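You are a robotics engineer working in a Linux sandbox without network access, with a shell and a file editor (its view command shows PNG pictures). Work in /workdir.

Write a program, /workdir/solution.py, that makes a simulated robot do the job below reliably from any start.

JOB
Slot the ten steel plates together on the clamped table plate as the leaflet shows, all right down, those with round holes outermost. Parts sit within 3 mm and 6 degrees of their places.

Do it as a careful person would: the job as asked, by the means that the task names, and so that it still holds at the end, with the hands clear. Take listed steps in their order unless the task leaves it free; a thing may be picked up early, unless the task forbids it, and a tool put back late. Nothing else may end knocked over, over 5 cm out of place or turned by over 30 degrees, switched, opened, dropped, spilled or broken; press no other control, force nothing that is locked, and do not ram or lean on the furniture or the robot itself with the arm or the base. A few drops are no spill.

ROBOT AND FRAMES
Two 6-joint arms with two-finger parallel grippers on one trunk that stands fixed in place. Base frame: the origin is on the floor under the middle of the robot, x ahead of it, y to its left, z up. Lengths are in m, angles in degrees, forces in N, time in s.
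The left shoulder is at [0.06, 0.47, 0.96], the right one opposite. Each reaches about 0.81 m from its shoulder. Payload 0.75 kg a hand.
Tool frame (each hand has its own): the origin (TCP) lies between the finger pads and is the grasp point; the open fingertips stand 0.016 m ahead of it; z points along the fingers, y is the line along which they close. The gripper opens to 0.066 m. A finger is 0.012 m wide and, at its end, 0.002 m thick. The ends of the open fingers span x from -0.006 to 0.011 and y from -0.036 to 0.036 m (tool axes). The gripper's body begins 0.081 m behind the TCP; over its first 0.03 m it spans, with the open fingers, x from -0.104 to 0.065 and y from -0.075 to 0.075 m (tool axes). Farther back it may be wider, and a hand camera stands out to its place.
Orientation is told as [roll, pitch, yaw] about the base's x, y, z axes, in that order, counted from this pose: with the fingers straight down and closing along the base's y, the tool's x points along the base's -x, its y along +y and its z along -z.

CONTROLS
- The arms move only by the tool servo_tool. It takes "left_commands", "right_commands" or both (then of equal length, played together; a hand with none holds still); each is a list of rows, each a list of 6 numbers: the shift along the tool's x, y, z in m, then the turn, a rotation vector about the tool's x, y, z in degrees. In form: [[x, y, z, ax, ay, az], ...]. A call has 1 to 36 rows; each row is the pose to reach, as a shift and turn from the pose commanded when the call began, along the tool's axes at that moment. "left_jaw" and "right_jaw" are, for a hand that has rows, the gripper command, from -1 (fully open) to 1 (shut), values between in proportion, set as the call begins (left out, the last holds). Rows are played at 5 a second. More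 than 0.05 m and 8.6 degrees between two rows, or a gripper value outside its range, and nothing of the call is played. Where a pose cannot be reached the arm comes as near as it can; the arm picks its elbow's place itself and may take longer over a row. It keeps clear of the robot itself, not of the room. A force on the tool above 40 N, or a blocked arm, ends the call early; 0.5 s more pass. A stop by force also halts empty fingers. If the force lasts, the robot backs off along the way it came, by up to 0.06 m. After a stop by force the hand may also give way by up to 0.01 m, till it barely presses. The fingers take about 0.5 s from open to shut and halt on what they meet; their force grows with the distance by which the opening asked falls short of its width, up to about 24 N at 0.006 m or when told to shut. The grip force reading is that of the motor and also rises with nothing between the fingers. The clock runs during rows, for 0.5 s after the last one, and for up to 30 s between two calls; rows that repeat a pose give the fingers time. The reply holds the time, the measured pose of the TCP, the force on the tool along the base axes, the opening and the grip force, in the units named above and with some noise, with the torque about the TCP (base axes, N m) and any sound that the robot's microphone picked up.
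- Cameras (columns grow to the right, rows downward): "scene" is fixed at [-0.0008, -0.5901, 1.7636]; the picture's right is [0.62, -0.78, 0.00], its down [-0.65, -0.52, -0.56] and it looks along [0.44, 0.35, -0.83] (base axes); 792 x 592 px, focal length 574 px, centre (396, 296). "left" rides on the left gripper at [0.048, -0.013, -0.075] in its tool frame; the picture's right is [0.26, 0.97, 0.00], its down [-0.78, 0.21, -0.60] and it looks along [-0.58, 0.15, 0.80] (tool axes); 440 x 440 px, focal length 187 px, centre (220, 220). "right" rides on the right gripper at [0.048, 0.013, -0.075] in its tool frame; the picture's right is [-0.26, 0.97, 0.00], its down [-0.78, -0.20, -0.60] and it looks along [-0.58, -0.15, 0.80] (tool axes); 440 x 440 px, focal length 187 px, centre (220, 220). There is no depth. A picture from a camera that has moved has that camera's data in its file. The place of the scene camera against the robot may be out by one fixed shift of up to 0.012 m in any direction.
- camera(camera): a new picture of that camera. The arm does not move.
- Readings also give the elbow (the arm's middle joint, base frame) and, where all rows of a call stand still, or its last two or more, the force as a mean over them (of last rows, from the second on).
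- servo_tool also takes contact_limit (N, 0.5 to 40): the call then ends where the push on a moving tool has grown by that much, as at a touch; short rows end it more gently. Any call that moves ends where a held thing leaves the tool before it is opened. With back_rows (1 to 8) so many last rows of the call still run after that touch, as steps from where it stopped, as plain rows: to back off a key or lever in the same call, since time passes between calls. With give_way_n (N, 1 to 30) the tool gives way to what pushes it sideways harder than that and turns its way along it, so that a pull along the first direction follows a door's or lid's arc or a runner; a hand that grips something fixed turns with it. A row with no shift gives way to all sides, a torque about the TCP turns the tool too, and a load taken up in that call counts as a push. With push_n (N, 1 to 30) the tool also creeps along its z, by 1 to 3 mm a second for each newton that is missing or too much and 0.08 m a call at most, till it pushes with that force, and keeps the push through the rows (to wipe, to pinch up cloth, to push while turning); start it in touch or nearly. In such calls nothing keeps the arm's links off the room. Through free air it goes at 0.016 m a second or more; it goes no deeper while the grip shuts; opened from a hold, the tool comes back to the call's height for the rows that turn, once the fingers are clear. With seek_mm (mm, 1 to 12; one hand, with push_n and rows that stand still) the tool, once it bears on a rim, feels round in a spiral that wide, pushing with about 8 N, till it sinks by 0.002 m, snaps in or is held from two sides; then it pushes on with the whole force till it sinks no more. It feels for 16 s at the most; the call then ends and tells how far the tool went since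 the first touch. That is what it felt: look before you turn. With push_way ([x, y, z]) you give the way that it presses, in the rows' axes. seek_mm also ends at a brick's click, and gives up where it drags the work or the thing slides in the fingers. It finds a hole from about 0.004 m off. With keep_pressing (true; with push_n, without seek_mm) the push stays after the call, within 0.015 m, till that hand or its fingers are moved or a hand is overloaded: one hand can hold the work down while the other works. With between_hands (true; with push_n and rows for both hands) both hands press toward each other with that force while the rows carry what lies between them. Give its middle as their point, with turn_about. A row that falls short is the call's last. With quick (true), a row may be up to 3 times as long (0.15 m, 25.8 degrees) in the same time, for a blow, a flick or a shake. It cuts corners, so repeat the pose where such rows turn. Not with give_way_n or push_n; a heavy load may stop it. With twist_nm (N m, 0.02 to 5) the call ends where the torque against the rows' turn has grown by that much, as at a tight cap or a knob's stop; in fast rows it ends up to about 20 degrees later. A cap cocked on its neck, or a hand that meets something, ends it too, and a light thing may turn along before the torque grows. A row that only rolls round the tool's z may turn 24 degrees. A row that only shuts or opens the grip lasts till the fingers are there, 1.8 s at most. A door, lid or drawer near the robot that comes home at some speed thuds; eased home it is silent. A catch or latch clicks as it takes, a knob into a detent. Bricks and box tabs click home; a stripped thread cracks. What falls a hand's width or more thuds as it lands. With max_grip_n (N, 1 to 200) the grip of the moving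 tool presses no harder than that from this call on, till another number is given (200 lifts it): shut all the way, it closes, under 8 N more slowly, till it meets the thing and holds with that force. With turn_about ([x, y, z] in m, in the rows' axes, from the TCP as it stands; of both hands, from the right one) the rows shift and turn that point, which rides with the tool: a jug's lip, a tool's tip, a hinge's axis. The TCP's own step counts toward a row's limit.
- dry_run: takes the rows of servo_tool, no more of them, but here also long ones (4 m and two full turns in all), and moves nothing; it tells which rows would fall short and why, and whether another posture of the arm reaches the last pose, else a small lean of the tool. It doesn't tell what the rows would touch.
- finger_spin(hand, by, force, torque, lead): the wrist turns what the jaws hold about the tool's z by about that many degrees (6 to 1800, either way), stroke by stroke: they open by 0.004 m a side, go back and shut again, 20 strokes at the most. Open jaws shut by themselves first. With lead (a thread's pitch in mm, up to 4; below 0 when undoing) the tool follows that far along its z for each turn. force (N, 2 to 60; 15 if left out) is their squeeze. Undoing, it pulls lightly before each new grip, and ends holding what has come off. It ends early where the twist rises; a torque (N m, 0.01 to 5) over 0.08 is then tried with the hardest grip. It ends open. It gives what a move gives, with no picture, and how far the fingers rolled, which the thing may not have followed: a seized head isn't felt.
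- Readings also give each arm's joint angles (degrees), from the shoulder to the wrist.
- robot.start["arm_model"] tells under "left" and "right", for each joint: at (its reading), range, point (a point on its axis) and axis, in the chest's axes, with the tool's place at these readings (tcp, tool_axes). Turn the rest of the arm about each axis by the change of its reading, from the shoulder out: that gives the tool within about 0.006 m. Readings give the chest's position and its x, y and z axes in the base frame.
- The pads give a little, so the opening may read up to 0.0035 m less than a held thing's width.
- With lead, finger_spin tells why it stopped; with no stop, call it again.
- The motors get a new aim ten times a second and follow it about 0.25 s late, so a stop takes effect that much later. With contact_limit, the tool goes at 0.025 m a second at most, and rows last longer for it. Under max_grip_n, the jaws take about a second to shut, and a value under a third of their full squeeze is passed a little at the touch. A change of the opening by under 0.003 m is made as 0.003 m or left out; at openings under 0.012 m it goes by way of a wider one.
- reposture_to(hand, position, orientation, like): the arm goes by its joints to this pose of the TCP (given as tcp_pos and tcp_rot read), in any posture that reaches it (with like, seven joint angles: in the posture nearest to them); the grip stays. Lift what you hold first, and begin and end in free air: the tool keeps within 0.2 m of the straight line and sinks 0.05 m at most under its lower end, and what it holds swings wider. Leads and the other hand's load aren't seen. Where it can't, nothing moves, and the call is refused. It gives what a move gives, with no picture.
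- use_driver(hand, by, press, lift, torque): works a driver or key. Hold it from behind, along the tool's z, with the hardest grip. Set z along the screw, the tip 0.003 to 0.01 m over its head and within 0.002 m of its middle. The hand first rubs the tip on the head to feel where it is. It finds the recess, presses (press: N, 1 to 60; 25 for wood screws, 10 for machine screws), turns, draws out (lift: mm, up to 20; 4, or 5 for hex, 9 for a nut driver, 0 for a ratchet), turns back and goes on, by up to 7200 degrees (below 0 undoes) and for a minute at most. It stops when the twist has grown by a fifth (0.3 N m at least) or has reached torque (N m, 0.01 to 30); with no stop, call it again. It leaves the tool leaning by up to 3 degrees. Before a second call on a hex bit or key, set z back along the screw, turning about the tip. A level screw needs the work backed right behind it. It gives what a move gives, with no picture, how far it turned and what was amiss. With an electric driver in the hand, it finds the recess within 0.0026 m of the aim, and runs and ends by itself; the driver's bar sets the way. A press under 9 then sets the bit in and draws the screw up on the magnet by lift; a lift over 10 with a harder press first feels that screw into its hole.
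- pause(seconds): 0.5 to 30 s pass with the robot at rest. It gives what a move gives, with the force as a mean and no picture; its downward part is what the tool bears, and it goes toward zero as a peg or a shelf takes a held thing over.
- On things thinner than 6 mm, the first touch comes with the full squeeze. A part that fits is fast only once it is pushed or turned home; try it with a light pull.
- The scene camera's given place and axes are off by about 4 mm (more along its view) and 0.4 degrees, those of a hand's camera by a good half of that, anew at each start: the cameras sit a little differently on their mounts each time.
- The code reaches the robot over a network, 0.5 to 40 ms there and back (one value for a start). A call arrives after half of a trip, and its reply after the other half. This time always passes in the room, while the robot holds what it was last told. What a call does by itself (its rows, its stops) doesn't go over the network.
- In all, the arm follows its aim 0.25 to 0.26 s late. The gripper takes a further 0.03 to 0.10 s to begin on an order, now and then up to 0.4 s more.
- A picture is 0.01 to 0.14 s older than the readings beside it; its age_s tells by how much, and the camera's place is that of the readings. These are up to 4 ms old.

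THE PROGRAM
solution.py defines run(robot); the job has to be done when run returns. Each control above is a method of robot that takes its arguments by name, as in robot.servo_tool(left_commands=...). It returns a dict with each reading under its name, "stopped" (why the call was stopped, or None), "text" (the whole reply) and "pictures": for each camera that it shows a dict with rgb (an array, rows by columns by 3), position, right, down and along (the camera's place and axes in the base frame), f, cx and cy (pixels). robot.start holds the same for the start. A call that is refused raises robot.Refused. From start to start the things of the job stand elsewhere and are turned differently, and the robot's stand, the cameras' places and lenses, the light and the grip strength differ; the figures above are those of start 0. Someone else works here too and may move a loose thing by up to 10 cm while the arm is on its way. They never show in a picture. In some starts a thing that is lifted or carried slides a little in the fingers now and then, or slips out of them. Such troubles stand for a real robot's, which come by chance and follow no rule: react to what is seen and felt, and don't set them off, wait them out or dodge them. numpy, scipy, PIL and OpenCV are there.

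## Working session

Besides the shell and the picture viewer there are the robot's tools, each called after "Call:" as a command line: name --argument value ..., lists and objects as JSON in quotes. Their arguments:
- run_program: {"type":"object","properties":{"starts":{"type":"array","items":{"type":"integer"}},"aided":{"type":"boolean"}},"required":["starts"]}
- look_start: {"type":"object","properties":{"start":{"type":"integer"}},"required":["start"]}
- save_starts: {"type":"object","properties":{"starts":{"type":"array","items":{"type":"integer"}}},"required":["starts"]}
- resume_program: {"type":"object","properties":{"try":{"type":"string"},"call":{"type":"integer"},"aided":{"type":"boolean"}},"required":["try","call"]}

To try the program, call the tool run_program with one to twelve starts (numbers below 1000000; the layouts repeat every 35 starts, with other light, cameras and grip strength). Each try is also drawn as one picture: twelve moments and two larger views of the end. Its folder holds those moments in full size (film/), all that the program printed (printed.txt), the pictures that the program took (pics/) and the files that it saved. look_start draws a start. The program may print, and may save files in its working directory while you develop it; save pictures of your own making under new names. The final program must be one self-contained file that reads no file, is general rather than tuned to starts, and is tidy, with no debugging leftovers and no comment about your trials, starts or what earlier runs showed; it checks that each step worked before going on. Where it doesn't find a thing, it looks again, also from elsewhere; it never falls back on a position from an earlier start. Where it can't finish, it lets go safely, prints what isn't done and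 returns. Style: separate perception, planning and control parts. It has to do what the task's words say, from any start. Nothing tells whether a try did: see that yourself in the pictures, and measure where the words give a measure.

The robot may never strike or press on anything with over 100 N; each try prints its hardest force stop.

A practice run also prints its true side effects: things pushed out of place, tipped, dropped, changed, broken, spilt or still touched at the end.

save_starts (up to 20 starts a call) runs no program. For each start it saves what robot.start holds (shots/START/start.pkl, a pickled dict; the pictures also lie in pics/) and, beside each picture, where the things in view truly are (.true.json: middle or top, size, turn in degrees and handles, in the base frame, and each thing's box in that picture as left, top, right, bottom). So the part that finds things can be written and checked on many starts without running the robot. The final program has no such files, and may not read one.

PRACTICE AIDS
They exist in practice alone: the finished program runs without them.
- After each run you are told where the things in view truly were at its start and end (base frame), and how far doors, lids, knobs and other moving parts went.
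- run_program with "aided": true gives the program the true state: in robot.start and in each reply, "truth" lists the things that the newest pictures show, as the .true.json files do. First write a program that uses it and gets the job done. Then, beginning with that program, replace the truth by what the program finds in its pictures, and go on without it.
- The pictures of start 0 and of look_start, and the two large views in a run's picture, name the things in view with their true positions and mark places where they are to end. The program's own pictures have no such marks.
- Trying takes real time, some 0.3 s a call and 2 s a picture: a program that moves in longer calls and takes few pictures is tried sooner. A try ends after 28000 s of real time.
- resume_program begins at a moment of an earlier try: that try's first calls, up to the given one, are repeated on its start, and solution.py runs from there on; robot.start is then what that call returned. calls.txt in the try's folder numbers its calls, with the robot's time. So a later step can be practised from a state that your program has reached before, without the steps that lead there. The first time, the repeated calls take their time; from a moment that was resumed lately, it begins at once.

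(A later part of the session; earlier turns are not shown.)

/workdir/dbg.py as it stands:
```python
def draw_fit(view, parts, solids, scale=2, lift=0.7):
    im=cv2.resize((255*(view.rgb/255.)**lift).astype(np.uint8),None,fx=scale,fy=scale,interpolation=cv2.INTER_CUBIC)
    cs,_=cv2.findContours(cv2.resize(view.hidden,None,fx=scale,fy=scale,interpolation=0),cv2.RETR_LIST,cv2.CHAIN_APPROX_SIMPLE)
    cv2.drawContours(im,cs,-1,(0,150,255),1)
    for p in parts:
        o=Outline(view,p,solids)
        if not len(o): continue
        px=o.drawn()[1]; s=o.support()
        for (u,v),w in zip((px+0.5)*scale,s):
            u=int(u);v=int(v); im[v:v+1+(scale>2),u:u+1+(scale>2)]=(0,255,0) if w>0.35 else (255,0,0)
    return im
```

```bash
cd /workdir && ls && wc -l src/* && cat mk.sh lg.sh ed.py
```

```text
__pycache__
an10.py
an11.py
an12.py
an13.py
an14.sh
an15.py
an16.py
an17.py
an18.py
an19.py
an20.py
an21.py
an22.py
an23.py
an24.py
an25.py
an3.py
an4.py
an5.py
an6.py
an7.py
an8.py
an9.py
base.py
dbg.py
dbg_run.py
ed.py
ed1.py
exp1.py
exp10.py
exp2.py
exp3.py
exp4.py
exp5.py
exp6.py
exp7.py
exp8.py
exp9.py
exp_common.py
fit1.py
fit2.py
inj.py
inj3.py
inj4.py
inj5.py
inj6.py
inj_plan.py
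inj_resume.py
lay.py
lg.sh
log.txt
m1.py
mk.sh
mont.py
o1.txt
o2.txt
off.py
p1.py
p2.py
p3.py
pics
plan.py
rows.pkl
runs
shots
solution.py
src
src_v13
src_v15
src_v22
src_v24
src_v25
src_v28
src_v31
src_v32
src_v33
src_v34
start0
t1.py
t10.py
t11.py
t12.py
t13.py
t14.py
t15.py
t16.py
t17.py
t18.py
t19.py
t2.py
t20.py
t21.py
t22.py
t23.py
t24.py
t25.py
t26.py
t27.py
t28.py
t29.py
t3.py
t30.py
t31.py
t4.py
t5.py
t6.py
t7.py
t8.py
t9.py
util.py
v
   201 src/a_head.py
   281 src/b_track.py
   301 src/c_arm.py
   393 src/d_sight.py
   254 src/e_plan.py
   484 src/f_job.py
   305 src/g_main.py
  2219 total
#!/bin/bash
if [ "$1" = final ]; then cat src/[a-g]_*.py > solution.py; else cat src/[a-g]_*.py dbg.py dbg_run.py "$@" > solution.py; fi
python3 -m pyflakes solution.py 2>/dev/null | head
python3 -c "import runpy; runpy.run_path('solution.py')['run']; print('imports')"
#!/bin/bash
# lg.sh run_start from to : condensed log after the first injection
awk '/INJECT/{f=1} f' runs/$1/log.txt | grep -v "^    0.17 .*74[0-9]\.[0-9 ]\]\|^    0.17 .*750\.\|^    0.27 .* 3[01][0-9]\.\|surprise\|nudge\|> retreat\|^left_\|^right_\|> take_stock\|> find_pl\|> straighten\|FAULT" | sed -e 's/ off \[[^]]*\]//' -e 's/ tabs \[\[.*\]\]//' | cut -c1-150 | sed -n "$2,$3p"
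def sub(path, *pairs):
    s = open(path).read()
    for a, b in pairs:
        assert s.count(a) == 1, (path, s.count(a), a)
        s = s.replace(a, b)
    open(path, 'w').write(s)
```

```bash
cd /workdir && cat src/a_head.py src/c_arm.py
```

```text
"""Slot ten steel plates together on the clamped table plate."""
import re
from contextlib import suppress
from itertools import product

import cv2
import numpy as np
from scipy.spatial import ConvexHull, cKDTree
from scipy.spatial.transform import Rotation

# ======================================================================================
# Geometry: poses are 4 x 4 matrices, small changes are (shift in m, turn in rad)
# ======================================================================================
DEG = np.pi / 180


def pose(position=(0, 0, 0), axes=None):
    out = np.eye(4)
    out[:3, 3] = position
    if axes is not None:
        out[:3, :3] = axes
    return out


def shift(x=0.0, y=0.0, z=0.0):
    return pose((x, y, z))


def turn(axis, degrees):
    return pose(axes=Rotation.from_euler(axis, degrees, degrees=True).as_matrix())


def inverse(a):
    return pose(-a[:3, :3].T @ a[:3, 3], a[:3, :3].T)


def apply(a, points):
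    return np.asarray(points, float) @ a[:3, :3].T + a[:3, 3]


def change(d):
    return pose(d[:3], Rotation.from_rotvec(d[3:]).as_matrix())


def difference(a, b):
    """The change that leads from pose a to pose b, along the axes of a."""
    d = inverse(a) @ b
    return np.r_[d[:3, 3], Rotation.from_matrix(d[:3, :3]).as_rotvec()]


def spread(mm, degrees):
    """A covariance from standard deviations of shift and turn."""
    return np.diag(np.r_[np.ones(3) * mm * 1e-3, np.ones(3) * degrees * DEG] ** 2)


def about(point, covariance):
    """A covariance of changes about a point, told about the origin."""
    lever = np.eye(6)
    lever[:3, 3:] = np.cross(point, np.eye(3)).T
    return lever @ covariance @ lever.T


def between(a, b, share):
    return a @ change(difference(a, b) * share)


def box(x, y, z):
    return np.array([(a, b, c) for a in x for b in y for c in z], float)


# ======================================================================================
# The parts. A plate's frame: x along it, y through it, z up from the edge that it rests on
# ======================================================================================
THICK, HEIGHT, PITCH = 0.004, 0.050, 0.050
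TAB_DEPTH, TAB_WIDTH, TAB_AT = 0.006, 0.030, 0.050
SLOT_WIDTH, CHAMFER, HOLE_RADIUS = 0.0048, 0.002, 0.008
LONG, SHORT = 0.270, 0.170
TABLE_SIZE = (0.176, 0.276, 0.006)
LONG_SEATS = (np.arange(4) - 1.5) * PITCH
SHORT_SEATS = (np.arange(6) - 2.5) * PITCH
MIDDLE = (0, 0, HEIGHT / 2)
CLAMPS = [(0.097 * a, 0.100 * b) for a in (-1, 1) for b in (-1, 1)]


def tilt_of(place):
    """By how many degrees a plate in this place is tilted toward its y."""
    return np.arctan2(-place[2, 1], place[2, 2]) / DEG


def righted(place, pivot=0.0):
    """A plate's place with its tilt taken out, about a line at the pivot's height."""
    return place @ shift(z=pivot) @ turn('x', tilt_of(place)) @ shift(z=-pivot)


def circle(x, y, radius):
    angles = np.linspace(0, -2 * np.pi, 24, endpoint=False)
    return np.c_[x + radius * np.cos(angles), y + radius * np.sin(angles)]


def rectangle(x, y, width, height):
    return np.array([(-1, -1), (1, -1), (1, 1), (-1, 1)]) * (width / 2, height / 2) + (x, y)


class Shape:
    """A flat part: loops (the material on their left) drawn out to a thickness."""
    CELL = 0.00025

    def __init__(self, loops, faces, frame):
        self.faces, self.frame = faces, frame
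        self.low, self.high = loops[0].min(0), loops[0].max(0)
        self.solid = np.zeros(np.ceil((self.high - self.low) / self.CELL).astype(int)[::-1] + 1, np.uint8)
        cv2.fillPoly(self.solid, [np.round((c - self.low) / self.CELL).astype(np.int32) for c in loops], 1)
        self.solid = cv2.erode(self.solid, np.ones((3, 3), np.uint8), borderValue=0).astype(bool)
        self.weight = self.solid.sum() * self.CELL ** 2 * (faces[1] - faces[0]) * 78000
        edges = []
        for number, loop in enumerate(loops):
            runs = np.roll(loop, -1, 0) - loop
            lengths = np.linalg.norm(runs, axis=1)
            runs = runs / lengths[:, None]
            walls = np.c_[runs[:, 1], -runs[:, 0], np.zeros(len(runs))]
            for face, side in zip(faces, (-1, 1)):
                for start, run, length, wall in zip(loop, runs, lengths, walls):
                    count = int(np.ceil(length / 0.001))
                    for along in (np.arange(count) + 0.5) * length / count:
                        edges.append(np.r_[start + run * along, face, run, 0, 0, 0, side, wall, length / count, number])
            for k, corner in enumerate(loop):
                if runs[k - 1, 0] * runs[k, 1] - runs[k - 1, 1] * runs[k, 0] > 0.5:
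                    for depth in np.linspace(*faces, 5)[1:-1]:
                        edges.append(np.r_[corner, depth, 0, 0, 1, walls[k - 1], walls[k], 0.0013, number])
        edges = np.array(edges)
        axes = frame[:3, :3].T
        self.points = apply(frame, edges[:, :3])
        self.tangents, self.normals, self.walls = (edges[:, k:k + 3] @ axes for k in (3, 6, 9))
        self.lengths, self.loop = edges[:, 12], edges[:, 13].astype(int)

    def hides(self, eye, points):
        """Which points (own frame) lie behind the part as seen from the eye."""
        back = inverse(self.frame)
        eye, points = apply(back, eye), apply(back, points)
        rays = eye - points
        rays[np.abs(rays) < 1e-9] = 1e-9
        low = (np.r_[self.low, self.faces[0] + 0.0002] - points) / rays
        high = (np.r_[self.high, self.faces[1] - 0.0002] - points) / rays
        enter = np.maximum(np.minimum(low, high).max(1), 0)
        leave = np.minimum(np.maximum(low, high).min(1), 1)
        hidden = leave > enter
        steps = enter[hidden, None] + (leave - enter)[hidden, None] * np.linspace(0.02, 0.98, 7)
        cells = (points[hidden, None, :2] + rays[hidden, None, :2] * steps[..., None] - self.low) / self.CELL
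        cells = np.clip(np.round(cells).astype(int), 0, np.array(self.solid.shape[::-1]) - 1)
        hidden[hidden] = self.solid[cells[..., 1], cells[..., 0]].any(1)
        return hidden


def plate_shape(length, holed):
    def slot(x, edge, way):
        half, inward = SLOT_WIDTH / 2, edge + way * CHAMFER
        side = [(half + CHAMFER, edge), (half, inward), (half, HEIGHT / 2)]
        return [(x - way * a, b) for a, b in side] + [(x + way * a, b) for a, b in side[::-1]]

    def tab(x):
        half = TAB_WIDTH / 2
        side = [(half, 0), (half, CHAMFER - TAB_DEPTH), (half - CHAMFER, -TAB_DEPTH)]
        return [(x - a, b) for a, b in side] + [(x + a, b) for a, b in side[::-1]]

    if length == LONG:
        seats = SHORT_SEATS
        bottom = tab(-TAB_AT) + tab(TAB_AT)
        top = [p for x in seats[::-1] for p in slot(x, HEIGHT, -1)]
    else:
        seats = LONG_SEATS
        bottom, top = [p for x in seats for p in slot(x, 0, 1)], []
    end = length / 2
    outline = np.array([(-end, 0)] + bottom + [(end, 0), (end, HEIGHT)] + top + [(-end, HEIGHT)])
    holes = [circle(x + PITCH / 2, HEIGHT / 2, HOLE_RADIUS) for x in seats[:-1]] if holed else []
    return Shape([outline] + holes, (-THICK / 2, THICK / 2), turn('x', 90))


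def table_shape():
    holes = [circle(x + PITCH / 2, y + PITCH / 2, HOLE_RADIUS) for x in LONG_SEATS[:-1] for y in SHORT_SEATS[:-1]]
    slots = [rectangle(x, y, SLOT_WIDTH, TAB_WIDTH + 0.0005)[::-1] for x in LONG_SEATS for y in (-TAB_AT, TAB_AT)]
    return Shape([rectangle(0, 0, *TABLE_SIZE[:2])] + holes + slots, (-TABLE_SIZE[2], 0), np.eye(4))


PLATE_SHAPES = {(length, holed): plate_shape(length, holed) for length in (LONG, SHORT) for holed in (False, True)}
TABLE_SHAPE = table_shape()

# The gripper in its tool frame, as convex pieces. A finger: z, its span in x, its span outward.
FINGER = np.vstack([box(x, d, (z,)) for z, x, d in (
    (0.017, (-0.005, 0.006), (0.000, 0.003)), (-0.022, (-0.018, 0.019), (0.003, 0.018)),
    (-0.046, (-0.028, 0.029), (0.005, 0.026)), (-0.058, (-0.028, 0.024), (0.006, 0.026)),
    (-0.080, (-0.020, 0.018), (0.007, 0.026)))])
PAD = (0, 0, 0.005)
GRIPPER_BODY = [box((-0.022, 0.022), (-0.075, 0.075), (-0.102, -0.078)),
                box((-0.038, 0.030), (-0.030, 0.030), (-0.200, -0.080)),
                box((-0.110, -0.030), (-0.023, 0.023), (-0.140, -0.095)),
                box((0.020, 0.066), (-0.024, 0.024), (-0.096, -0.072))]


def fingers(width):
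    return [(FINGER + (0, width / 2, 0)) * (1, side, 1) for side in (-1, 1)]


# ======================================================================================
# Control: one arm, with its sag, its friction and the error of its readings
# ======================================================================================
FINGERS_DOWN = pose(axes=np.diag([-1.0, 1.0, -1.0]))
JOINTS = [0, 1, 3, 4, 5, 6]
OPEN = 0.066
STRETCHED, BENT, WELL_BENT = 29, 36, 50
SHOULDER, ELBOW = 1, 2


class Trouble(Exception):
    """A step did not work."""


def tool_pose(reply, hand):
    axes = Rotation.from_euler('xyz', reply[hand + '_tcp_rot'], degrees=True).as_matrix()
    return pose(reply[hand + '_tcp_pos'], axes) @ FINGERS_DOWN


class Kinematics:
    def __init__(self, model, chest):
        self.rest = np.radians(model['at'])[JOINTS]
        self.limits = np.radians(model['range'])[JOINTS]
        self.points = apply(chest, np.array(model['point'])[JOINTS])
        axes = np.array(model['axis'])[JOINTS] @ chest[:3, :3].T
        self.axes = axes / np.linalg.norm(axes, axis=1, keepdims=True)
        self.tool = chest @ pose(model['tcp'], Rotation.from_matrix(np.array(model['tool_axes']).T).as_matrix())
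        self.shoulder, self.wrist = self.points[1], apply(inverse(self.tool), self.points[4])
        self.links = np.linalg.norm([self.points[2] - self.shoulder, self.points[4] - self.points[2]], axis=1)
        self.zeros = self.rest[1:3] - self.bends(self.tool)

    def bends(self, tool):
        """The upper arm's angle from upright and the elbow's bend that bring the wrist behind this tool pose."""
        (upper, fore), way = self.links, apply(tool, self.wrist) - self.shoulder
        bend = np.arccos(np.clip((way @ way - upper ** 2 - fore ** 2) / (2 * upper * fore), -1, 1))
        rise = np.arctan2(fore * np.sin(bend), upper + fore * np.cos(bend))
        return np.array([np.arctan2(np.hypot(*way[:2]), way[2]) - rise, bend])

    def posture(self, tool):
        """The joint angles for a pose with the elbow up and the wrist bent down."""
        way, rest = apply(tool, self.wrist) - self.shoulder, self.points[4] - self.shoulder
        waist = self.rest[0] + (np.arctan2(way[1], way[0]) - np.arctan2(rest[1], rest[0])) * self.axes[0, 2]
        angles = np.r_[waist, self.bends(tool) + self.zeros, 0, 1, 0]
        angles[5] = difference(self.forward(angles)[0], tool)[5] * np.sign(self.axes[5] @ self.tool[:3, 2])
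        angles = self.solve(tool, angles)[0]
        if np.sin(angles[4]) < 0:
            angles[3:] = angles[3] + np.pi, -angles[4], angles[5] + np.pi
        return (angles + np.pi) % (2 * np.pi) - np.pi

    def forward(self, angles):
        """The tool's pose, its Jacobian and the joints' places."""
        turns = Rotation.from_rotvec(self.axes * (angles - self.rest)[:, None]).as_matrix()
        chain, axes, points = np.eye(4), [], []
        for rotation, axis, point in zip(turns, self.axes, self.points):
            axes.append(chain[:3, :3] @ axis)
            points.append(apply(chain, point))
            chain = chain @ pose(point - rotation @ point, rotation)
        tool, axes, points = chain @ self.tool, np.array(axes), np.array(points)
        return tool, np.vstack([np.cross(axes, tool[:3, 3] - points).T, axes.T]), points

    def solve(self, target, angles, resting=()):
        """Joint angles for a pose, near the given ones, and how far (m) they miss it. Resting joints stay."""
        angles, scale = np.array(angles), np.repeat([1, 0.05 if resting else 0.2], 3)
        for _ in range(40):
            tool, jacobian, _ = self.forward(angles)
            error = (difference(tool, target).reshape(2, 3) @ tool[:3, :3].T).ravel() * scale
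            if np.linalg.norm(error) < 1e-5:
                break
            jacobian = jacobian * scale[:, None] * [joint not in resting for joint in range(6)]
            step = np.linalg.solve(jacobian.T @ jacobian + 2e-5 * np.eye(6), jacobian.T @ error)
            angles += step * min(1, 0.5 / np.abs(step).max())
            angles[2] = max(angles[2], 16 * DEG)
        return angles, np.linalg.norm(error)


class ReadingError:
    """Learns from pictures how far the tool truly is from where it is read (a Gaussian process)."""

    def __init__(self):
        self.places, self.errors, self.noises = [], [], []

    @staticmethod
    def place(reading, load):
        return np.r_[reading[:3, 3] / 0.25, reading[:3, :3].ravel() / 1.3, load / 6]

    @staticmethod
    def kernel(a, b):
        gap = np.linalg.norm(a[:, None] - b, axis=2)
        return (np.kron(np.ones_like(gap), spread(11, 2.2)) + np.kron(np.exp(-gap ** 2 / 2), spread(3, 1.2))
                + np.kron(np.exp(-gap / 0.4), spread(1.2, 0.4)))

    def add(self, reading, load, true, covariance):
        axes = np.kron(np.eye(2), true[:3, :3])
        self.places.append(self.place(reading, load))
        self.errors.append(np.r_[true[:3, 3] - reading[:3, 3],
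                                 Rotation.from_matrix(true[:3, :3] @ reading[:3, :3].T).as_rotvec()])
        self.noises.append(axes @ covariance @ axes.T)

    def at(self, reading, load):
        """The error (room axes) expected at a reading, and its covariance."""
        here = self.place(reading, load)[None]
        own = self.kernel(here, here)
        if not self.places:
            return np.zeros(6), own
        places = np.array(self.places)
        ages = np.arange(len(places))[::-1]
        near = np.argsort(np.linalg.norm(places - here, axis=1) + 0.002 * ages)[:14]
        known = self.kernel(places[near], places[near])
        for k, index in enumerate(near):
            known[6 * k:6 * k + 6, 6 * k:6 * k + 6] += self.noises[index] + spread(0.6, 0.25) * min(ages[index], 2)
        cross = self.kernel(here, places[near])
        gain = np.linalg.solve(known, cross.T).T
        return gain @ np.array(self.errors)[near].ravel(), own - gain @ cross.T

    @staticmethod
    def applied(reading, error):
        return pose(reading[:3, 3] + error[:3], Rotation.from_rotvec(error[3:]).as_matrix() @ reading[:3, :3])


class Arm:
    """Loads are lists of (force on the tool in room axes, where it acts in tool axes)."""
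    STIFFNESS = np.array([60.0, 188.0, 270.0, 55.0, 60.0, 20.0])
    FRICTION = np.array([0.13, 0.10, 0.12, 0.08, 0.17, 0.15]) * DEG
    RUBBING = np.array([1.0, 1.0, 0.8, 0.6, 0.65, 1.0])
    LEARNING = np.array([0.35, 0.35, 0.1, 0.2, 0.1, 0.2])
    SHOULDER_MARGIN, MOST_LAG = 2.5 * DEG, 3.78 * DEG

    def __init__(self, robot, hand):
        start = robot.start
        self.robot, self.hand, self.reply = robot, hand, start
        self.side = 1 if hand == 'left' else -1
        chest = pose(start['chest position'], np.array(start['chest axes']).T)
        self.kinematics = Kinematics(start['arm_model'][hand], chest)
        self.error = ReadingError()
        self.command, self.opening = self.reading, self.width
        self.loads = []
        self.lag_bias = np.zeros((2, 6))

    @property
    def reading(self):
        return tool_pose(self.reply, self.hand)

    @property
    def width(self):
        return self.reply[self.hand + '_width']

    @property
    def angles(self):
        return self.kinematics.solve(self.reading, np.radians(self.reply[self.hand + '_joint angles'])[JOINTS])[0]

    @property
    def load(self):
        return -sum(force[2] for force, _ in self.loads)

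    def believed(self):
        """The tool's true pose as far as it is known, and the covariance of that in tool axes."""
        error, covariance = self.error.at(self.reading, self.load)
        tool = self.error.applied(self.reading, error)
        axes = np.kron(np.eye(2), tool[:3, :3])
        return tool, axes.T @ covariance @ axes

    @property
    def tool(self):
        return self.believed()[0]

    def reading_for(self, tool):
        return self.error.applied(tool, -self.error.at(tool, self.load)[0])

    def bends(self, tool):
        return self.kinematics.bends(self.reading_for(tool)) + self.kinematics.zeros

    def reaches(self, tool, bend=BENT):
        """Whether the arm reaches a pose with its elbow bent by at least so many degrees."""
        shoulder, elbow = self.bends(tool)
        return shoulder <= self.kinematics.limits[1, 1] - self.SHOULDER_MARGIN and elbow >= bend * DEG

    def wrist_room(self, tool, roll=180):
        """Degrees to spare before the wrist nears its limits or its stretched-out posture, or the forearm this roll."""
        wrist, limits = self.kinematics.posture(self.reading_for(tool))[3:] / DEG, self.kinematics.limits[3:] / DEG
        room = np.minimum(wrist - limits[:, 0], limits[:, 1] - wrist) - (8, 8, 3)
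        return min(*room, wrist[1] - 13, roll - abs(wrist[0]))

    def at_ease(self, tool, bend=BENT):
        return self.reaches(tool, bend) and self.wrist_room(tool) > 0

    def lags(self, angles, loads):
        """How far each joint stays from its command while it turns forward (row 0) and backward (row 1)."""
        tool, jacobian, points = self.kinematics.forward(angles)
        wrist = -np.cross(jacobian[3:].T, points[4] - points)[:, 2]
        own = (wrist * (0, 6.1, 3.0, 0, 0, 0) - jacobian[2] * (0, 3.5, 2.6, 1.6, 1.1, 0)) / self.STIFFNESS
        wrench = sum((np.r_[force, np.cross(tool[:3, :3] @ point, force)] for force, point in loads), np.zeros(6))
        sag = own + wrench @ jacobian / self.STIFFNESS
        friction = self.RUBBING * (self.FRICTION + 0.36 * np.abs(own) + 0.31 * np.abs(sag))
        return np.array([sag - friction, sag + friction]) + self.lag_bias

    def call(self, control, command, **arguments):
        try:
            self.reply = control(**arguments)
        except self.robot.Refused as refusal:
            raise Trouble('a move of the %s arm was refused: %s' % (self.hand, refusal))
        self.command = command
        if self.reply['stopped']:
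            self.command = self.kinematics.forward(self.angles - self.lags(self.angles, self.loads).mean(0))[0]
            raise Trouble('the %s arm was stopped: %s' % (self.hand, self.reply['stopped']))

    def send(self, commands, jaw=None, **options):
        """Play commanded poses; steps too long for one row are split."""
        poses = [self.command]
        for command in commands:
            start = poses[-1]
            step = difference(start, command)
            count = int(np.ceil(max(np.linalg.norm(step[:3]) / 0.045, np.linalg.norm(step[3:]) / (7.5 * DEG), 1)))
            poses += [between(start, command, (k + 1) / count) for k in range(count)]
        if jaw is not None:
            self.opening, options[self.hand + '_jaw'] = jaw, float(np.clip(1 - 2 * jaw / OPEN, -1, 1))
        for first in range(1, len(poses), 36):
            self.play(poses[first:first + 36], **options)

    def play(self, poses, **options):
        """One call. A plate that comes loose from the open fingers ends it early, but is no reason to stop."""
        rows = [(difference(self.command, p) / np.array([1, 1, 1, DEG, DEG, DEG])).tolist() for p in poses]
        try:
            self.call(self.robot.servo_tool, poses[-1], **{self.hand + '_commands': rows}, **options)
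        except Trouble as trouble:
            loosened = re.search(r'row (\d+).*left the tool', str(trouble))
            if not (loosened and self.opening):
                raise
            self.send(poses[int(loosened[1]) - 1:])

    def track(self, path, loads, resting, **options):
        """Run along joint waypoints, one to a row, with each joint's lag taken up in advance."""
        previous = self.angles
        forward, backward = self.lags(previous, self.loads)
        lag = previous - self.kinematics.solve(self.command, previous)[0]
        state = np.clip((lag - forward) / np.maximum(backward - forward, 0.05 * DEG), -0.5, 1.5)
        way, commands = np.zeros(6), []
        for row, angles in enumerate(path[:1] + path):
            moving = np.abs(angles - previous) > 0.04 * DEG
            way = np.where(moving, np.sign(angles - previous), way)
            previous = np.where(moving & (row > 0), angles, previous)
            state = np.where(way == 0, state, way < 0)
            for joint in resting:
                state[joint] = np.clip(state[joint if ELBOW in resting else ELBOW], 0.25, 0.8)
            share = min(row / min(len(path), 4), 1)
            forward, backward = (1 - share) * self.lags(angles, self.loads) + share * self.lags(angles, loads)
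            lag = forward + state * np.maximum(backward - forward, 0.05 * DEG)
            commands.append(self.kinematics.forward(previous - lag)[0])
        self.loads = loads
        self.send(commands + commands[-1:] * 2, **options)
        return way

    def joint_path(self, tools, speed, resting):
        """Joint waypoints through true tool poses at a speed in m/s, along straight lines unless joints rest."""
        here, path = self.reading, [self.angles]
        for goal in map(self.reading_for, tools):
            step = difference(here, goal)
            count = int(np.ceil(max(np.linalg.norm(step[:3]), 0.2 * np.linalg.norm(step[3:]), 1e-6) / (0.2 * speed)))
            for share in [1] if resting else np.arange(1, count + 1) / count:
                angles, miss = self.kinematics.solve(between(here, goal, share), path[-1], resting)
                if miss > 0.004:
                    raise Trouble('the %s arm does not reach that far' % self.hand)
                path += list(np.linspace(path[-1], angles, 1 + (count if resting else 1))[1:])
            here = goal
        return path[1:]

    def move(self, *tools, speed=0.08, loads=None, free=True, resting=(), **options):
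        """Move through true tool poses. In free air, what is left over improves the model of the lags."""
        path = self.joint_path(tools, speed, resting)
        if loads is not None:
            path += path[-1:] * (4 - len(path))
        way = self.track(path, self.loads if loads is None else loads, resting, **options)
        if free:
            left_over = np.clip(self.angles - path[-1], -0.5 * DEG, 0.5 * DEG)
            self.lag_bias += self.LEARNING * left_over * np.array([way > 0, way < 0])

    def nudge(self, tool):
        """Add what is missing to the command, the shoulder left at rest, so that friction gives way in the end."""
        angles = self.angles
        goal = self.kinematics.solve(self.reading_for(tool), angles, [SHOULDER])[0]
        step = np.clip(goal - angles, -0.4 * DEG, 0.4 * DEG)
        self.send([self.kinematics.forward(self.kinematics.solve(self.command, angles)[0] + step)[0]] * 2)

    def can_raise(self, loads):
        """Whether the shoulder's motor is strong enough to raise these loads from here."""
        return (self.lags(self.angles, loads) - self.lag_bias)[1, SHOULDER] < self.MOST_LAG

    def swing(self, tool):
        """Go to a pose in free air by the joints."""
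        goal = self.reading_for(tool)
        like = np.insert(np.degrees(self.kinematics.posture(goal)), 2, 0)
        orientation = Rotation.from_matrix((goal @ FINGERS_DOWN)[:3, :3]).as_euler('xyz', degrees=True)
        self.call(self.robot.reposture_to, goal, hand=self.hand, position=goal[:3, 3].tolist(),
                  orientation=orientation.tolist(), like=like.tolist())

    def wheel(self, tool):
        """Go to a far-turned pose with all joints turning evenly and bearing their loads."""
        self.track(list(np.linspace(self.angles, self.kinematics.posture(self.reading_for(tool)), 32)), self.loads, ())

    def set_jaw(self, width, **options):
        self.send([self.command] * 5, jaw=width, **options)
```

```bash
cd /workdir && cat src/d_sight.py
```

```text
# ======================================================================================
# Perception: finding the parts, and keeping track of them and of the hands
# ======================================================================================
FAINTLY_SEEN, SEEN, CLEARLY_SEEN = 0.30, 0.36, 0.48


class Plate(Frame):
    def __init__(self, local, length, holed=False):
        super().__init__(local, shape=PLATE_SHAPES[length, holed])
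        self.length, self.holed = length, holed
        self.seat, self.parked, self.likely = None, False, True

    def set_holed(self, holed):
        self.holed, self.shape = holed, PLATE_SHAPES[self.length, holed]

    def attach(self, parent):
        world = self.world
        self.parent, self.local = parent, inverse(parent.world) @ world if parent else world

    def face(self, place):
        """Of the plate's two like frames, take the one that is turned least from this place."""
        if self.world[:3, 0] @ place[:3, 0] < 0:
            self.local = self.local @ turn('z', 180)

    @property
    def corners(self):
        return [(x, 0, 0) for x in (-self.length / 2, self.length / 2)]

    @property
    def fallen(self):
        return abs(tilt_of(self.world)) > 45

    @property
    def upright(self):
        """The plate's place, were it stood up about its middle."""
        return righted(self.world, HEIGHT / 2)

    @property
    def down(self):
        """Whether both ends of the plate are right down in its seat."""
        offsets = apply(inverse(self.seat) @ self.world, self.corners) - self.corners
        return np.abs(offsets[:, :2]).max() < 0.0035 and offsets[:, 2].max() < 0.0025

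    def overlaps(self, other):
        along, across, _ = np.abs(apply(inverse(other.world) @ self.world, [(0, 0, HEIGHT)])[0])
        return self.fallen == other.fallen and across < 0.015 and along < (self.length + other.length) / 2 - 0.01

    def abreast(self, other):
        """Whether two plates stand side by side, as in one rack."""
        along, _, up = np.abs(apply(inverse(other.world) @ self.world, self.corners)).T
        return np.abs(along - other.length / 2).max() < 0.012 and up.max() < 0.005

    def matches(self, other):
        return self.length == other.length and np.linalg.norm(self.world[:2, 3] - other.world[:2, 3]) < 0.008


def support(views, parts, solids):
    """How well the views show the parts' edges, from 0 to 1."""
    values = np.concatenate([[]] + [Outline(view, part, solids).support() for view in views for part in parts])
    return values.sum() / (len(values) + 5)


def evidence(views, plate, solids):
    """How much speaks for a plate's being in its place, less what speaks against it."""
    return sum((Outline(view, plate, solids).support() - 0.25).sum() for view in views)


def sweep(view, image, centre, span, cell, step, response):
    """Draw an image onto a level plane, turned step by step, and list the peaks of a response: (value, pose)."""
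    camera, size = view.frame.world, int(span / cell)
    lens = np.array([[view.focal, 0, view.centre[0]], [0, view.focal, view.centre[1]], [0, 0, 1]])
    pixels = np.dstack([*np.meshgrid(*map(np.arange, view.size)), np.ones_like(image)])
    rays = pixels @ (camera[:3, :3] @ np.linalg.inv(lens)).T
    usable = (view.hidden == 0) & (rays[..., 2] < -0.35 * np.linalg.norm(rays, axis=2))
    layers, peaks = np.dstack([image, usable]).astype(np.float32), []
    for yaw in np.arange(0, 180, step):
        plane = pose(centre) @ turn('z', yaw) @ shift(-span / 2, -span / 2)
        warp = lens @ (inverse(camera) @ plane)[:3, [0, 1, 3]] * (cell, cell, 1)
        level = cv2.warpPerspective(layers, warp, (size, size), flags=cv2.WARP_INVERSE_MAP | cv2.INTER_LINEAR)
        values = response(level[..., 0], level[..., 1] > 0.99)
        tops = np.argwhere((values == cv2.dilate(values, np.ones((9, 31)))) & (values > 0.1))
        tops = tops[np.argsort(-values[tuple(tops.T)])[:20]]
        peaks += [(values[row, column], plane @ shift(column * cell, row * cell)) for row, column in tops]
    return peaks


def best_distinct(peaks, alike, count):
    distinct = []
    for _, thing in sorted(peaks, key=lambda peak: -peak[0]):
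        if len(distinct) < count and not any(alike(thing, other) for other in distinct):
            distinct.append(thing)
    return distinct


def box_mean(image, cell, width, height):
    return cv2.blur(image.astype(np.float32), (int(width / cell) | 1, int(height / cell) | 1))


def table_candidates(view):
    """Places at which yellow spots lie like the table plate's clamps."""
    cell = 0.004

    def response(yellow, usable):
        spots = np.maximum(box_mean(yellow, cell, 0.02, 0.02) - box_mean(yellow, cell, 0.05, 0.05), 0)
        spots = cv2.dilate(view.saturate(spots / 3) * (box_mean(usable, cell, 0.05, 0.05) > 0.99), np.ones((3, 3)))
        clamps = np.sort([np.roll(spots, (-round(y / cell), -round(x / cell)), (0, 1)) for x, y in CLAMPS], axis=0)
        return clamps[:3].mean(0) - 2 * np.maximum(box_mean(yellow, cell, 0.14, 0.14), 0)

    yellow = view.image[..., :2].mean(2) - view.image[..., 2]
    peaks = [peak for level in np.arange(0.6, 0.95, 0.04)
             for peak in sweep(view, yellow, (0.55, 0, level), 1.1, cell, 3, response)]
    return best_distinct(peaks, lambda a, b: np.linalg.norm(difference(a, b) * (1, 1, 1, 0, 0, 0.1)) < 0.06, 6)


def plate_candidates(view, level):
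    """Plates whose top edges would be the thin warm or bright lines in a view."""
    cell, found = 0.002, []
    ahead = view.frame.world[:3, 3] + 0.15 * view.frame.world[:3, 2]
    image = 2 * view.image[..., 0] - view.image[..., 2]
    for length in (LONG, SHORT):
        def response(warmth, usable):
            ridge = np.maximum(warmth - np.maximum(np.roll(warmth, 3, 0), np.roll(warmth, -3, 0)), 0)
            inner = cv2.erode(usable.astype(np.uint8), np.ones((7, 1)))
            ridge = cv2.dilate(view.saturate(ridge / 4) * inner, np.ones((2, 1)))
            end, reach = box_mean(ridge, cell, 0.024, cell), int((length / 2 + 0.018) / cell)
            return box_mean(ridge, cell, length, cell) - 0.4 * (np.roll(end, reach, 1) + np.roll(end, -reach, 1))

        peaks = sweep(view, image, (*ahead[:2], level + HEIGHT), 0.8, cell, 1.5, response)
        plates = [(value, Plate(place @ shift(z=-HEIGHT), length)) for value, place in peaks if value > 0.3]
        found += best_distinct(plates, Plate.overlaps, 9)
    return found


class Sight:
    """What is known of the table plate, the plates and the hands, kept up to date from pictures."""

    def __init__(self, robot, arms):
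        self.robot = robot
        self.hands = {arm: Frame(arm.reading) for arm in arms}
        self.cameras = {arm: Frame(inverse(arm.reading) @ camera_pose(robot.start['pictures'][arm.hand]), hand)
                        for arm, hand in self.hands.items()}
        self.table, self.plates, self.slotted, self.views = None, [], [], []

    @property
    def parts(self):
        return [self.table] + self.plates

    @property
    def loose(self):
        return [plate for plate in self.plates if plate not in self.slotted]

    @property
    def unbraced(self):
        """The long plates that can lean in their slots, since no short one holds them yet."""
        return self.slotted if all(plate.length == LONG for plate in self.slotted) else []

    def besides(self, plate):
        return [other for other in self.plates if other is not plate]

    def over_table(self, place, margin=0.0):
        return (np.abs(difference(self.table.world, place)[:2]) < np.array(TABLE_SIZE[:2]) / 2 + margin).all()

    def in_the_way(self, plate):
        return plate.fallen and self.over_table(plate.upright, HEIGHT / 2)

    def update_hands(self):
        for arm, hand in self.hands.items():
            tool, covariance = arm.believed()
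            hand.expect(tool, covariance + spread(1.5, 0.6))

    def hand_view(self, arm):
        view = View(self.robot.camera(camera=arm.hand)['pictures'][arm.hand], self.cameras[arm])
        for other, hand in self.hands.items():
            for piece in fingers(other.width) + ([] if other is arm else GRIPPER_BODY):
                view.hide(apply(hand.world, piece), 6 if other is arm else 4)
        return view

    def scene_view(self):
        picture = self.robot.camera(camera='scene')['pictures']['scene']
        return View(picture, Frame(camera_pose(picture)))

    def find_table(self, view, tilt=0.3):
        """Look for the table plate in a view whose camera may be tilted by so many degrees."""
        found = [(0, None)]
        for place in table_candidates(view):
            table = Frame(place, shape=TABLE_SHAPE)
            table.expect(place, spread((15, 15, 25), (tilt, tilt, 2.5)))
            Fit([view], [table], [table], [table]).search()
            found.append((support([view], [table], [table]), table))
        seen, table = max(found, key=lambda entry: entry[0])
        if seen > 0.45:
            yaw = (np.arctan2(table.local[1, 0], table.local[0, 0]) / DEG + 90) % 180 - 90
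            self.table = Frame(pose(table.local[:3, 3]) @ turn('z', yaw), shape=TABLE_SHAPE)
        return self.table

    def register(self, view, hand, parts):
        """Find a hand's true pose from the parts at rest in its picture. A pose far off needs better evidence."""
        expected, covariance = hand.expected, hand.covariance
        Fit([view], parts, [hand], self.parts).search()
        near, seen = hand.local, support([view], parts, self.parts)
        if seen < CLEARLY_SEEN:
            hand.expect(expected, covariance * 6)
            Fit([view], parts, [hand], self.parts).search()
            if support([view], parts, self.parts) > max(seen + 0.06, CLEARLY_SEEN - 0.04):
                return True
            hand.expect(expected, covariance)
        hand.local = near if seen > FAINTLY_SEEN else expected
        return seen > FAINTLY_SEEN

    def locate(self, plate, covariance, guesses=None):
        """Fit a plate to the last pictures, starting from each guess. A later guess has to do clearly better."""
        found = []
        for guess in guesses or [plate.local]:
            plate.expect(guess, covariance)
            Fit(self.views, [plate], [plate], self.parts).search()
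            found.append((evidence(self.views, plate, self.parts) - 2 * bool(found), guess, plate.local))
        _, plate.expected, plate.local = max(found, key=lambda entry: entry[0])

    def glance(self, arm, plate, covariance, guesses=None):
        """Find a held plate from its own hand's camera alone."""
        self.update_hands()
        self.views = [self.hand_view(arm)]
        self.locate(plate, covariance, guesses)

    def look(self, arms, plate=None, covariance=None, guesses=None, steady=False):
        """Place these hands' cameras against the parts at rest, and find one plate. Returns how well it shows."""
        self.update_hands()
        resting = [part for part in self.parts if steady or part is not plate]
        views = {arm: self.hand_view(arm) for arm in arms}
        arms = [arm for arm in arms if self.register(views[arm], self.hands[arm], resting)]
        self.views, free = [views[arm] for arm in arms], [self.hands[arm] for arm in arms]
        if not arms:
            return 0
        for other in self.unbraced:
            if other is not plate and support(self.views, [other], self.parts) < SEEN:
                self.examine(other)
        if plate:
            self.locate(plate, covariance, guesses)
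        fit = Fit(self.views, self.parts, free + [plate] * bool(plate), self.parts)
        fit.refine((2, 1.5, 1.5))
        for k, arm in enumerate(arms):
            doubt = max(CLEARLY_SEEN - support([self.views[k]], self.parts, self.parts), 0) * 10
            own = fit.covariance[6 * k:6 * k + 6, 6 * k:6 * k + 6]
            arm.error.add(arm.reading, arm.load, free[k].local, own + spread(2 * doubt, 0.7 * doubt))
        return min(support([view], [plate] if plate else resting, self.parts) for view in self.views)

    def examine(self, plate):
        """Find in the last pictures whether a slotted plate sits well, leans (long) or stands proud (short)."""
        def score(state):
            plate.local = plate.seat @ state
            return evidence(self.views, plate, self.parts)

        if plate.length == LONG:
            faults = [turn('x', way * lean) for way in (-1, 1) for lean in np.arange(6.5, 13, 1.5)]
        else:
            faults = [shift(z=height) @ turn('y', slant) for height in np.arange(0.002, 0.0201, 0.002)
                      for slant in np.array([-1, -0.5, 0, 0.5, 1]) * height / 0.075 / DEG]
            faults = [fault for fault in faults if apply(fault, [(-0.085, 0, 0), (0.085, 0, 0)])[:, 2].max() > 0.003]
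        states, top = [np.eye(4)] + faults, (0, 0, HEIGHT)
        so_far = min(states, key=lambda state: np.linalg.norm(apply(plate.seat @ state, top) - apply(plate.world, top)))
        best = max(states, key=score)
        score(best if score(best) > score(so_far) + 3 else so_far)

    def finds_in(self, plate, seat):
        """Whether the last pictures show a plate in this seat."""
        plate.local = plate.seat = seat
        self.examine(plate)
        usual = support(self.views, [self.table] + self.slotted, self.parts)
        return support(self.views, [plate], self.parts) > max(0.8 * usual, SEEN)


class Survey:
    """Finds the loose plates anew, from several pictures of the hands' cameras.

    The places where plates were last seen are tried as well, and so are those where an upset one may have got to.
    """
    COUNTS = {LONG: len(LONG_SEATS), SHORT: len(SHORT_SEATS)}

    def __init__(self, sight, upset):
        self.sight, self.upset = sight, upset
        self.hints = [plate for plate in sight.loose + upset if plate.likely]
        self.views, self.guesses = [], []
        sight.plates = list(sight.slotted)

    def add_view(self, arm):
        sight = self.sight
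        if not sight.look([arm]):
            return
        view, hand = sight.views[0], Frame(sight.hands[arm].local)
        hand.expected, hand.covariance = sight.hands[arm].expected, sight.hands[arm].covariance
        view.frame = Frame(sight.cameras[arm].local, hand)
        self.views.append(view)
        levels = [plate.world[2, 3] for plate in sight.loose
                  if plate.likely and not plate.fallen and not sight.over_table(plate.world)]
        candidates = plate_candidates(view, np.median(levels or sight.table.world[2, 3] - TAB_DEPTH))
        for plate in candidates + [Plate(hint.world, hint.length) for hint in self.hints]:
            if not any(map(plate.overlaps, sight.slotted)) and not any(map(plate.matches, sight.loose)):
                plate.expect(plate.local, spread((7, 3, 3), (0.7, 0.3, 1.0)))
                Fit([view], [plate], [plate], self.solids(plate)).search()
                self.guesses.append(plate)
        view.maps.clear()
        self.update()

    def add_fallen(self):
        """Try whether an upset plate has toppled to either side, onto what it stood on or onto the others' tops."""
        for upset, level, way in product(self.upset, (TAB_DEPTH, HEIGHT), (-90, 90)):
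            place = upset.upright
            place[2, 3] = self.sight.table.world[2, 3] + level
            plate = Plate(place @ turn('x', way), upset.length, upset.holed)
            plate.expect(plate.local, about(MIDDLE, spread((10, 6, 18), (5, 4, 1.5))))
            views = sorted(self.views, key=lambda view: len(Outline(view, plate, self.solids(plate))))[-3:]
            Fit(views, [plate], [plate], self.solids(plate)).search()
            self.guesses.append(plate)
        for view in self.views:
            view.maps.clear()
        self.update()

    def update(self):
        sight = self.sight
        for _ in range(2):
            self.choose()
            Fit(self.views, sight.parts, [view.frame.parent for view in self.views] + sight.loose, sight.parts).refine()

    def solids(self, plate):
        return [plate] + [other for other in self.sight.plates if not plate.overlaps(other)]

    def refit(self, plate):
        """Fit a guess to all pictures; it may be off by a slot, or lean. Returns its evidence and support."""
        def score(place):
            plate.local = place
            return evidence(self.views, plate, self.solids(plate))

        def seen(place):
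            plate.local = place
            return support(self.views, [plate], self.solids(plate))

        def fitted(place, degrees):
            plate.expect(place, about((0, 0, HEIGHT), spread(5, degrees)))
            Fit(self.views, [plate], [plate], self.solids(plate)).refine((3, 2, 1.5))
            return plate.local

        if plate.fallen:
            return score(fitted(plate.local, 2)), seen(plate.local)
        yaw = np.arctan2(plate.local[1, 0], plate.local[0, 0]) / DEG
        upright = pose(apply(plate.local, (0, 0, HEIGHT))) @ turn('z', yaw) @ shift(z=-HEIGHT)
        best = fitted(max((upright @ shift(count * PITCH) for count in (0, -1, 1)), key=score), (0.7, 0.2, 1))
        if any(map(plate.overlaps, self.upset)) and 0.25 < seen(best) < 0.55:
            leans = [best @ shift(z=HEIGHT) @ turn('x', lean) @ shift(z=-HEIGHT) for lean in (-9, -5, 5, 9)]
            leaning = fitted(max(leans, key=score), (3, 2, 2))
            if seen(leaning) > seen(best) + 0.08:
                best = leaning
        return score(best), seen(best)

    def choose(self):
        """Keep as many guesses as there are plates: those that all pictures bear out best, stray ones last."""
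        fits = {plate: self.refit(plate) for plate in self.guesses}
        self.guesses = [plate for plate, (value, _) in fits.items() if value > 0]
        by_chance = np.clip(0.35 - 0.005 * len(self.views), 0.28, 0.33)
        ranked = [(value, plate) for plate, (value, seen) in fits.items()
                  if value > (90 if plate.fallen else 10) and seen > by_chance + 0.1 * plate.fallen]
        found = best_distinct(ranked, Plate.overlaps, len(ranked))
        for plate in found:
            plate.likely = plate.fallen or sum(map(plate.abreast, found)) > 1 or any(map(plate.overlaps, self.hints))
        strays = [plate for plate in found if not plate.likely and fits[plate][1] > SEEN]
        chosen = self.sight.slotted + [plate for plate in found if plate.likely] + strays
        self.sight.plates = [plate for length, count in self.COUNTS.items()
                             for plate in [plate for plate in chosen if plate.length == length][:count]]

    def holes(self, plate):
        """How well the pictures show round holes in a plate."""
        plate.set_holed(True)
        seen = []
        for view in self.views:
            eye = apply(inverse(plate.world), view.frame.world[:3, 3])
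            if abs(eye[1]) > 0.3 * np.linalg.norm(eye):
                outline = Outline(view, plate, self.sight.parts, 1.5)
                seen += list(outline.support()[plate.shape.loop[outline.index] > 0])
        return sum(seen) / (len(seen) + 10)

    def complete(self):
        """Whether all plates are found in two pictures each, and the holed ones clearly told from the rest."""
        sight, clear = self.sight, True
        for length, count in self.COUNTS.items():
            plates = [plate for plate in sight.plates if plate.length == length]
            holes = [self.holes(plate) if plate in sight.loose else float(plate.holed) for plate in plates]
            plain, holed = sorted([0] * 3 + holes)[-3:-1]
            for plate, seen in zip(plates, holes):
                plate.set_holed(seen >= max(holed, 0.22))
            clear &= len(plates) == count and holed > max(1.4 * plain, 0.22)
        sightings = [sum(support([view], [plate], sight.parts) > SEEN for view in self.views) for plate in sight.loose]
        return clear and min(sightings, default=2) >= 2 and all(plate.likely for plate in sight.loose)
```

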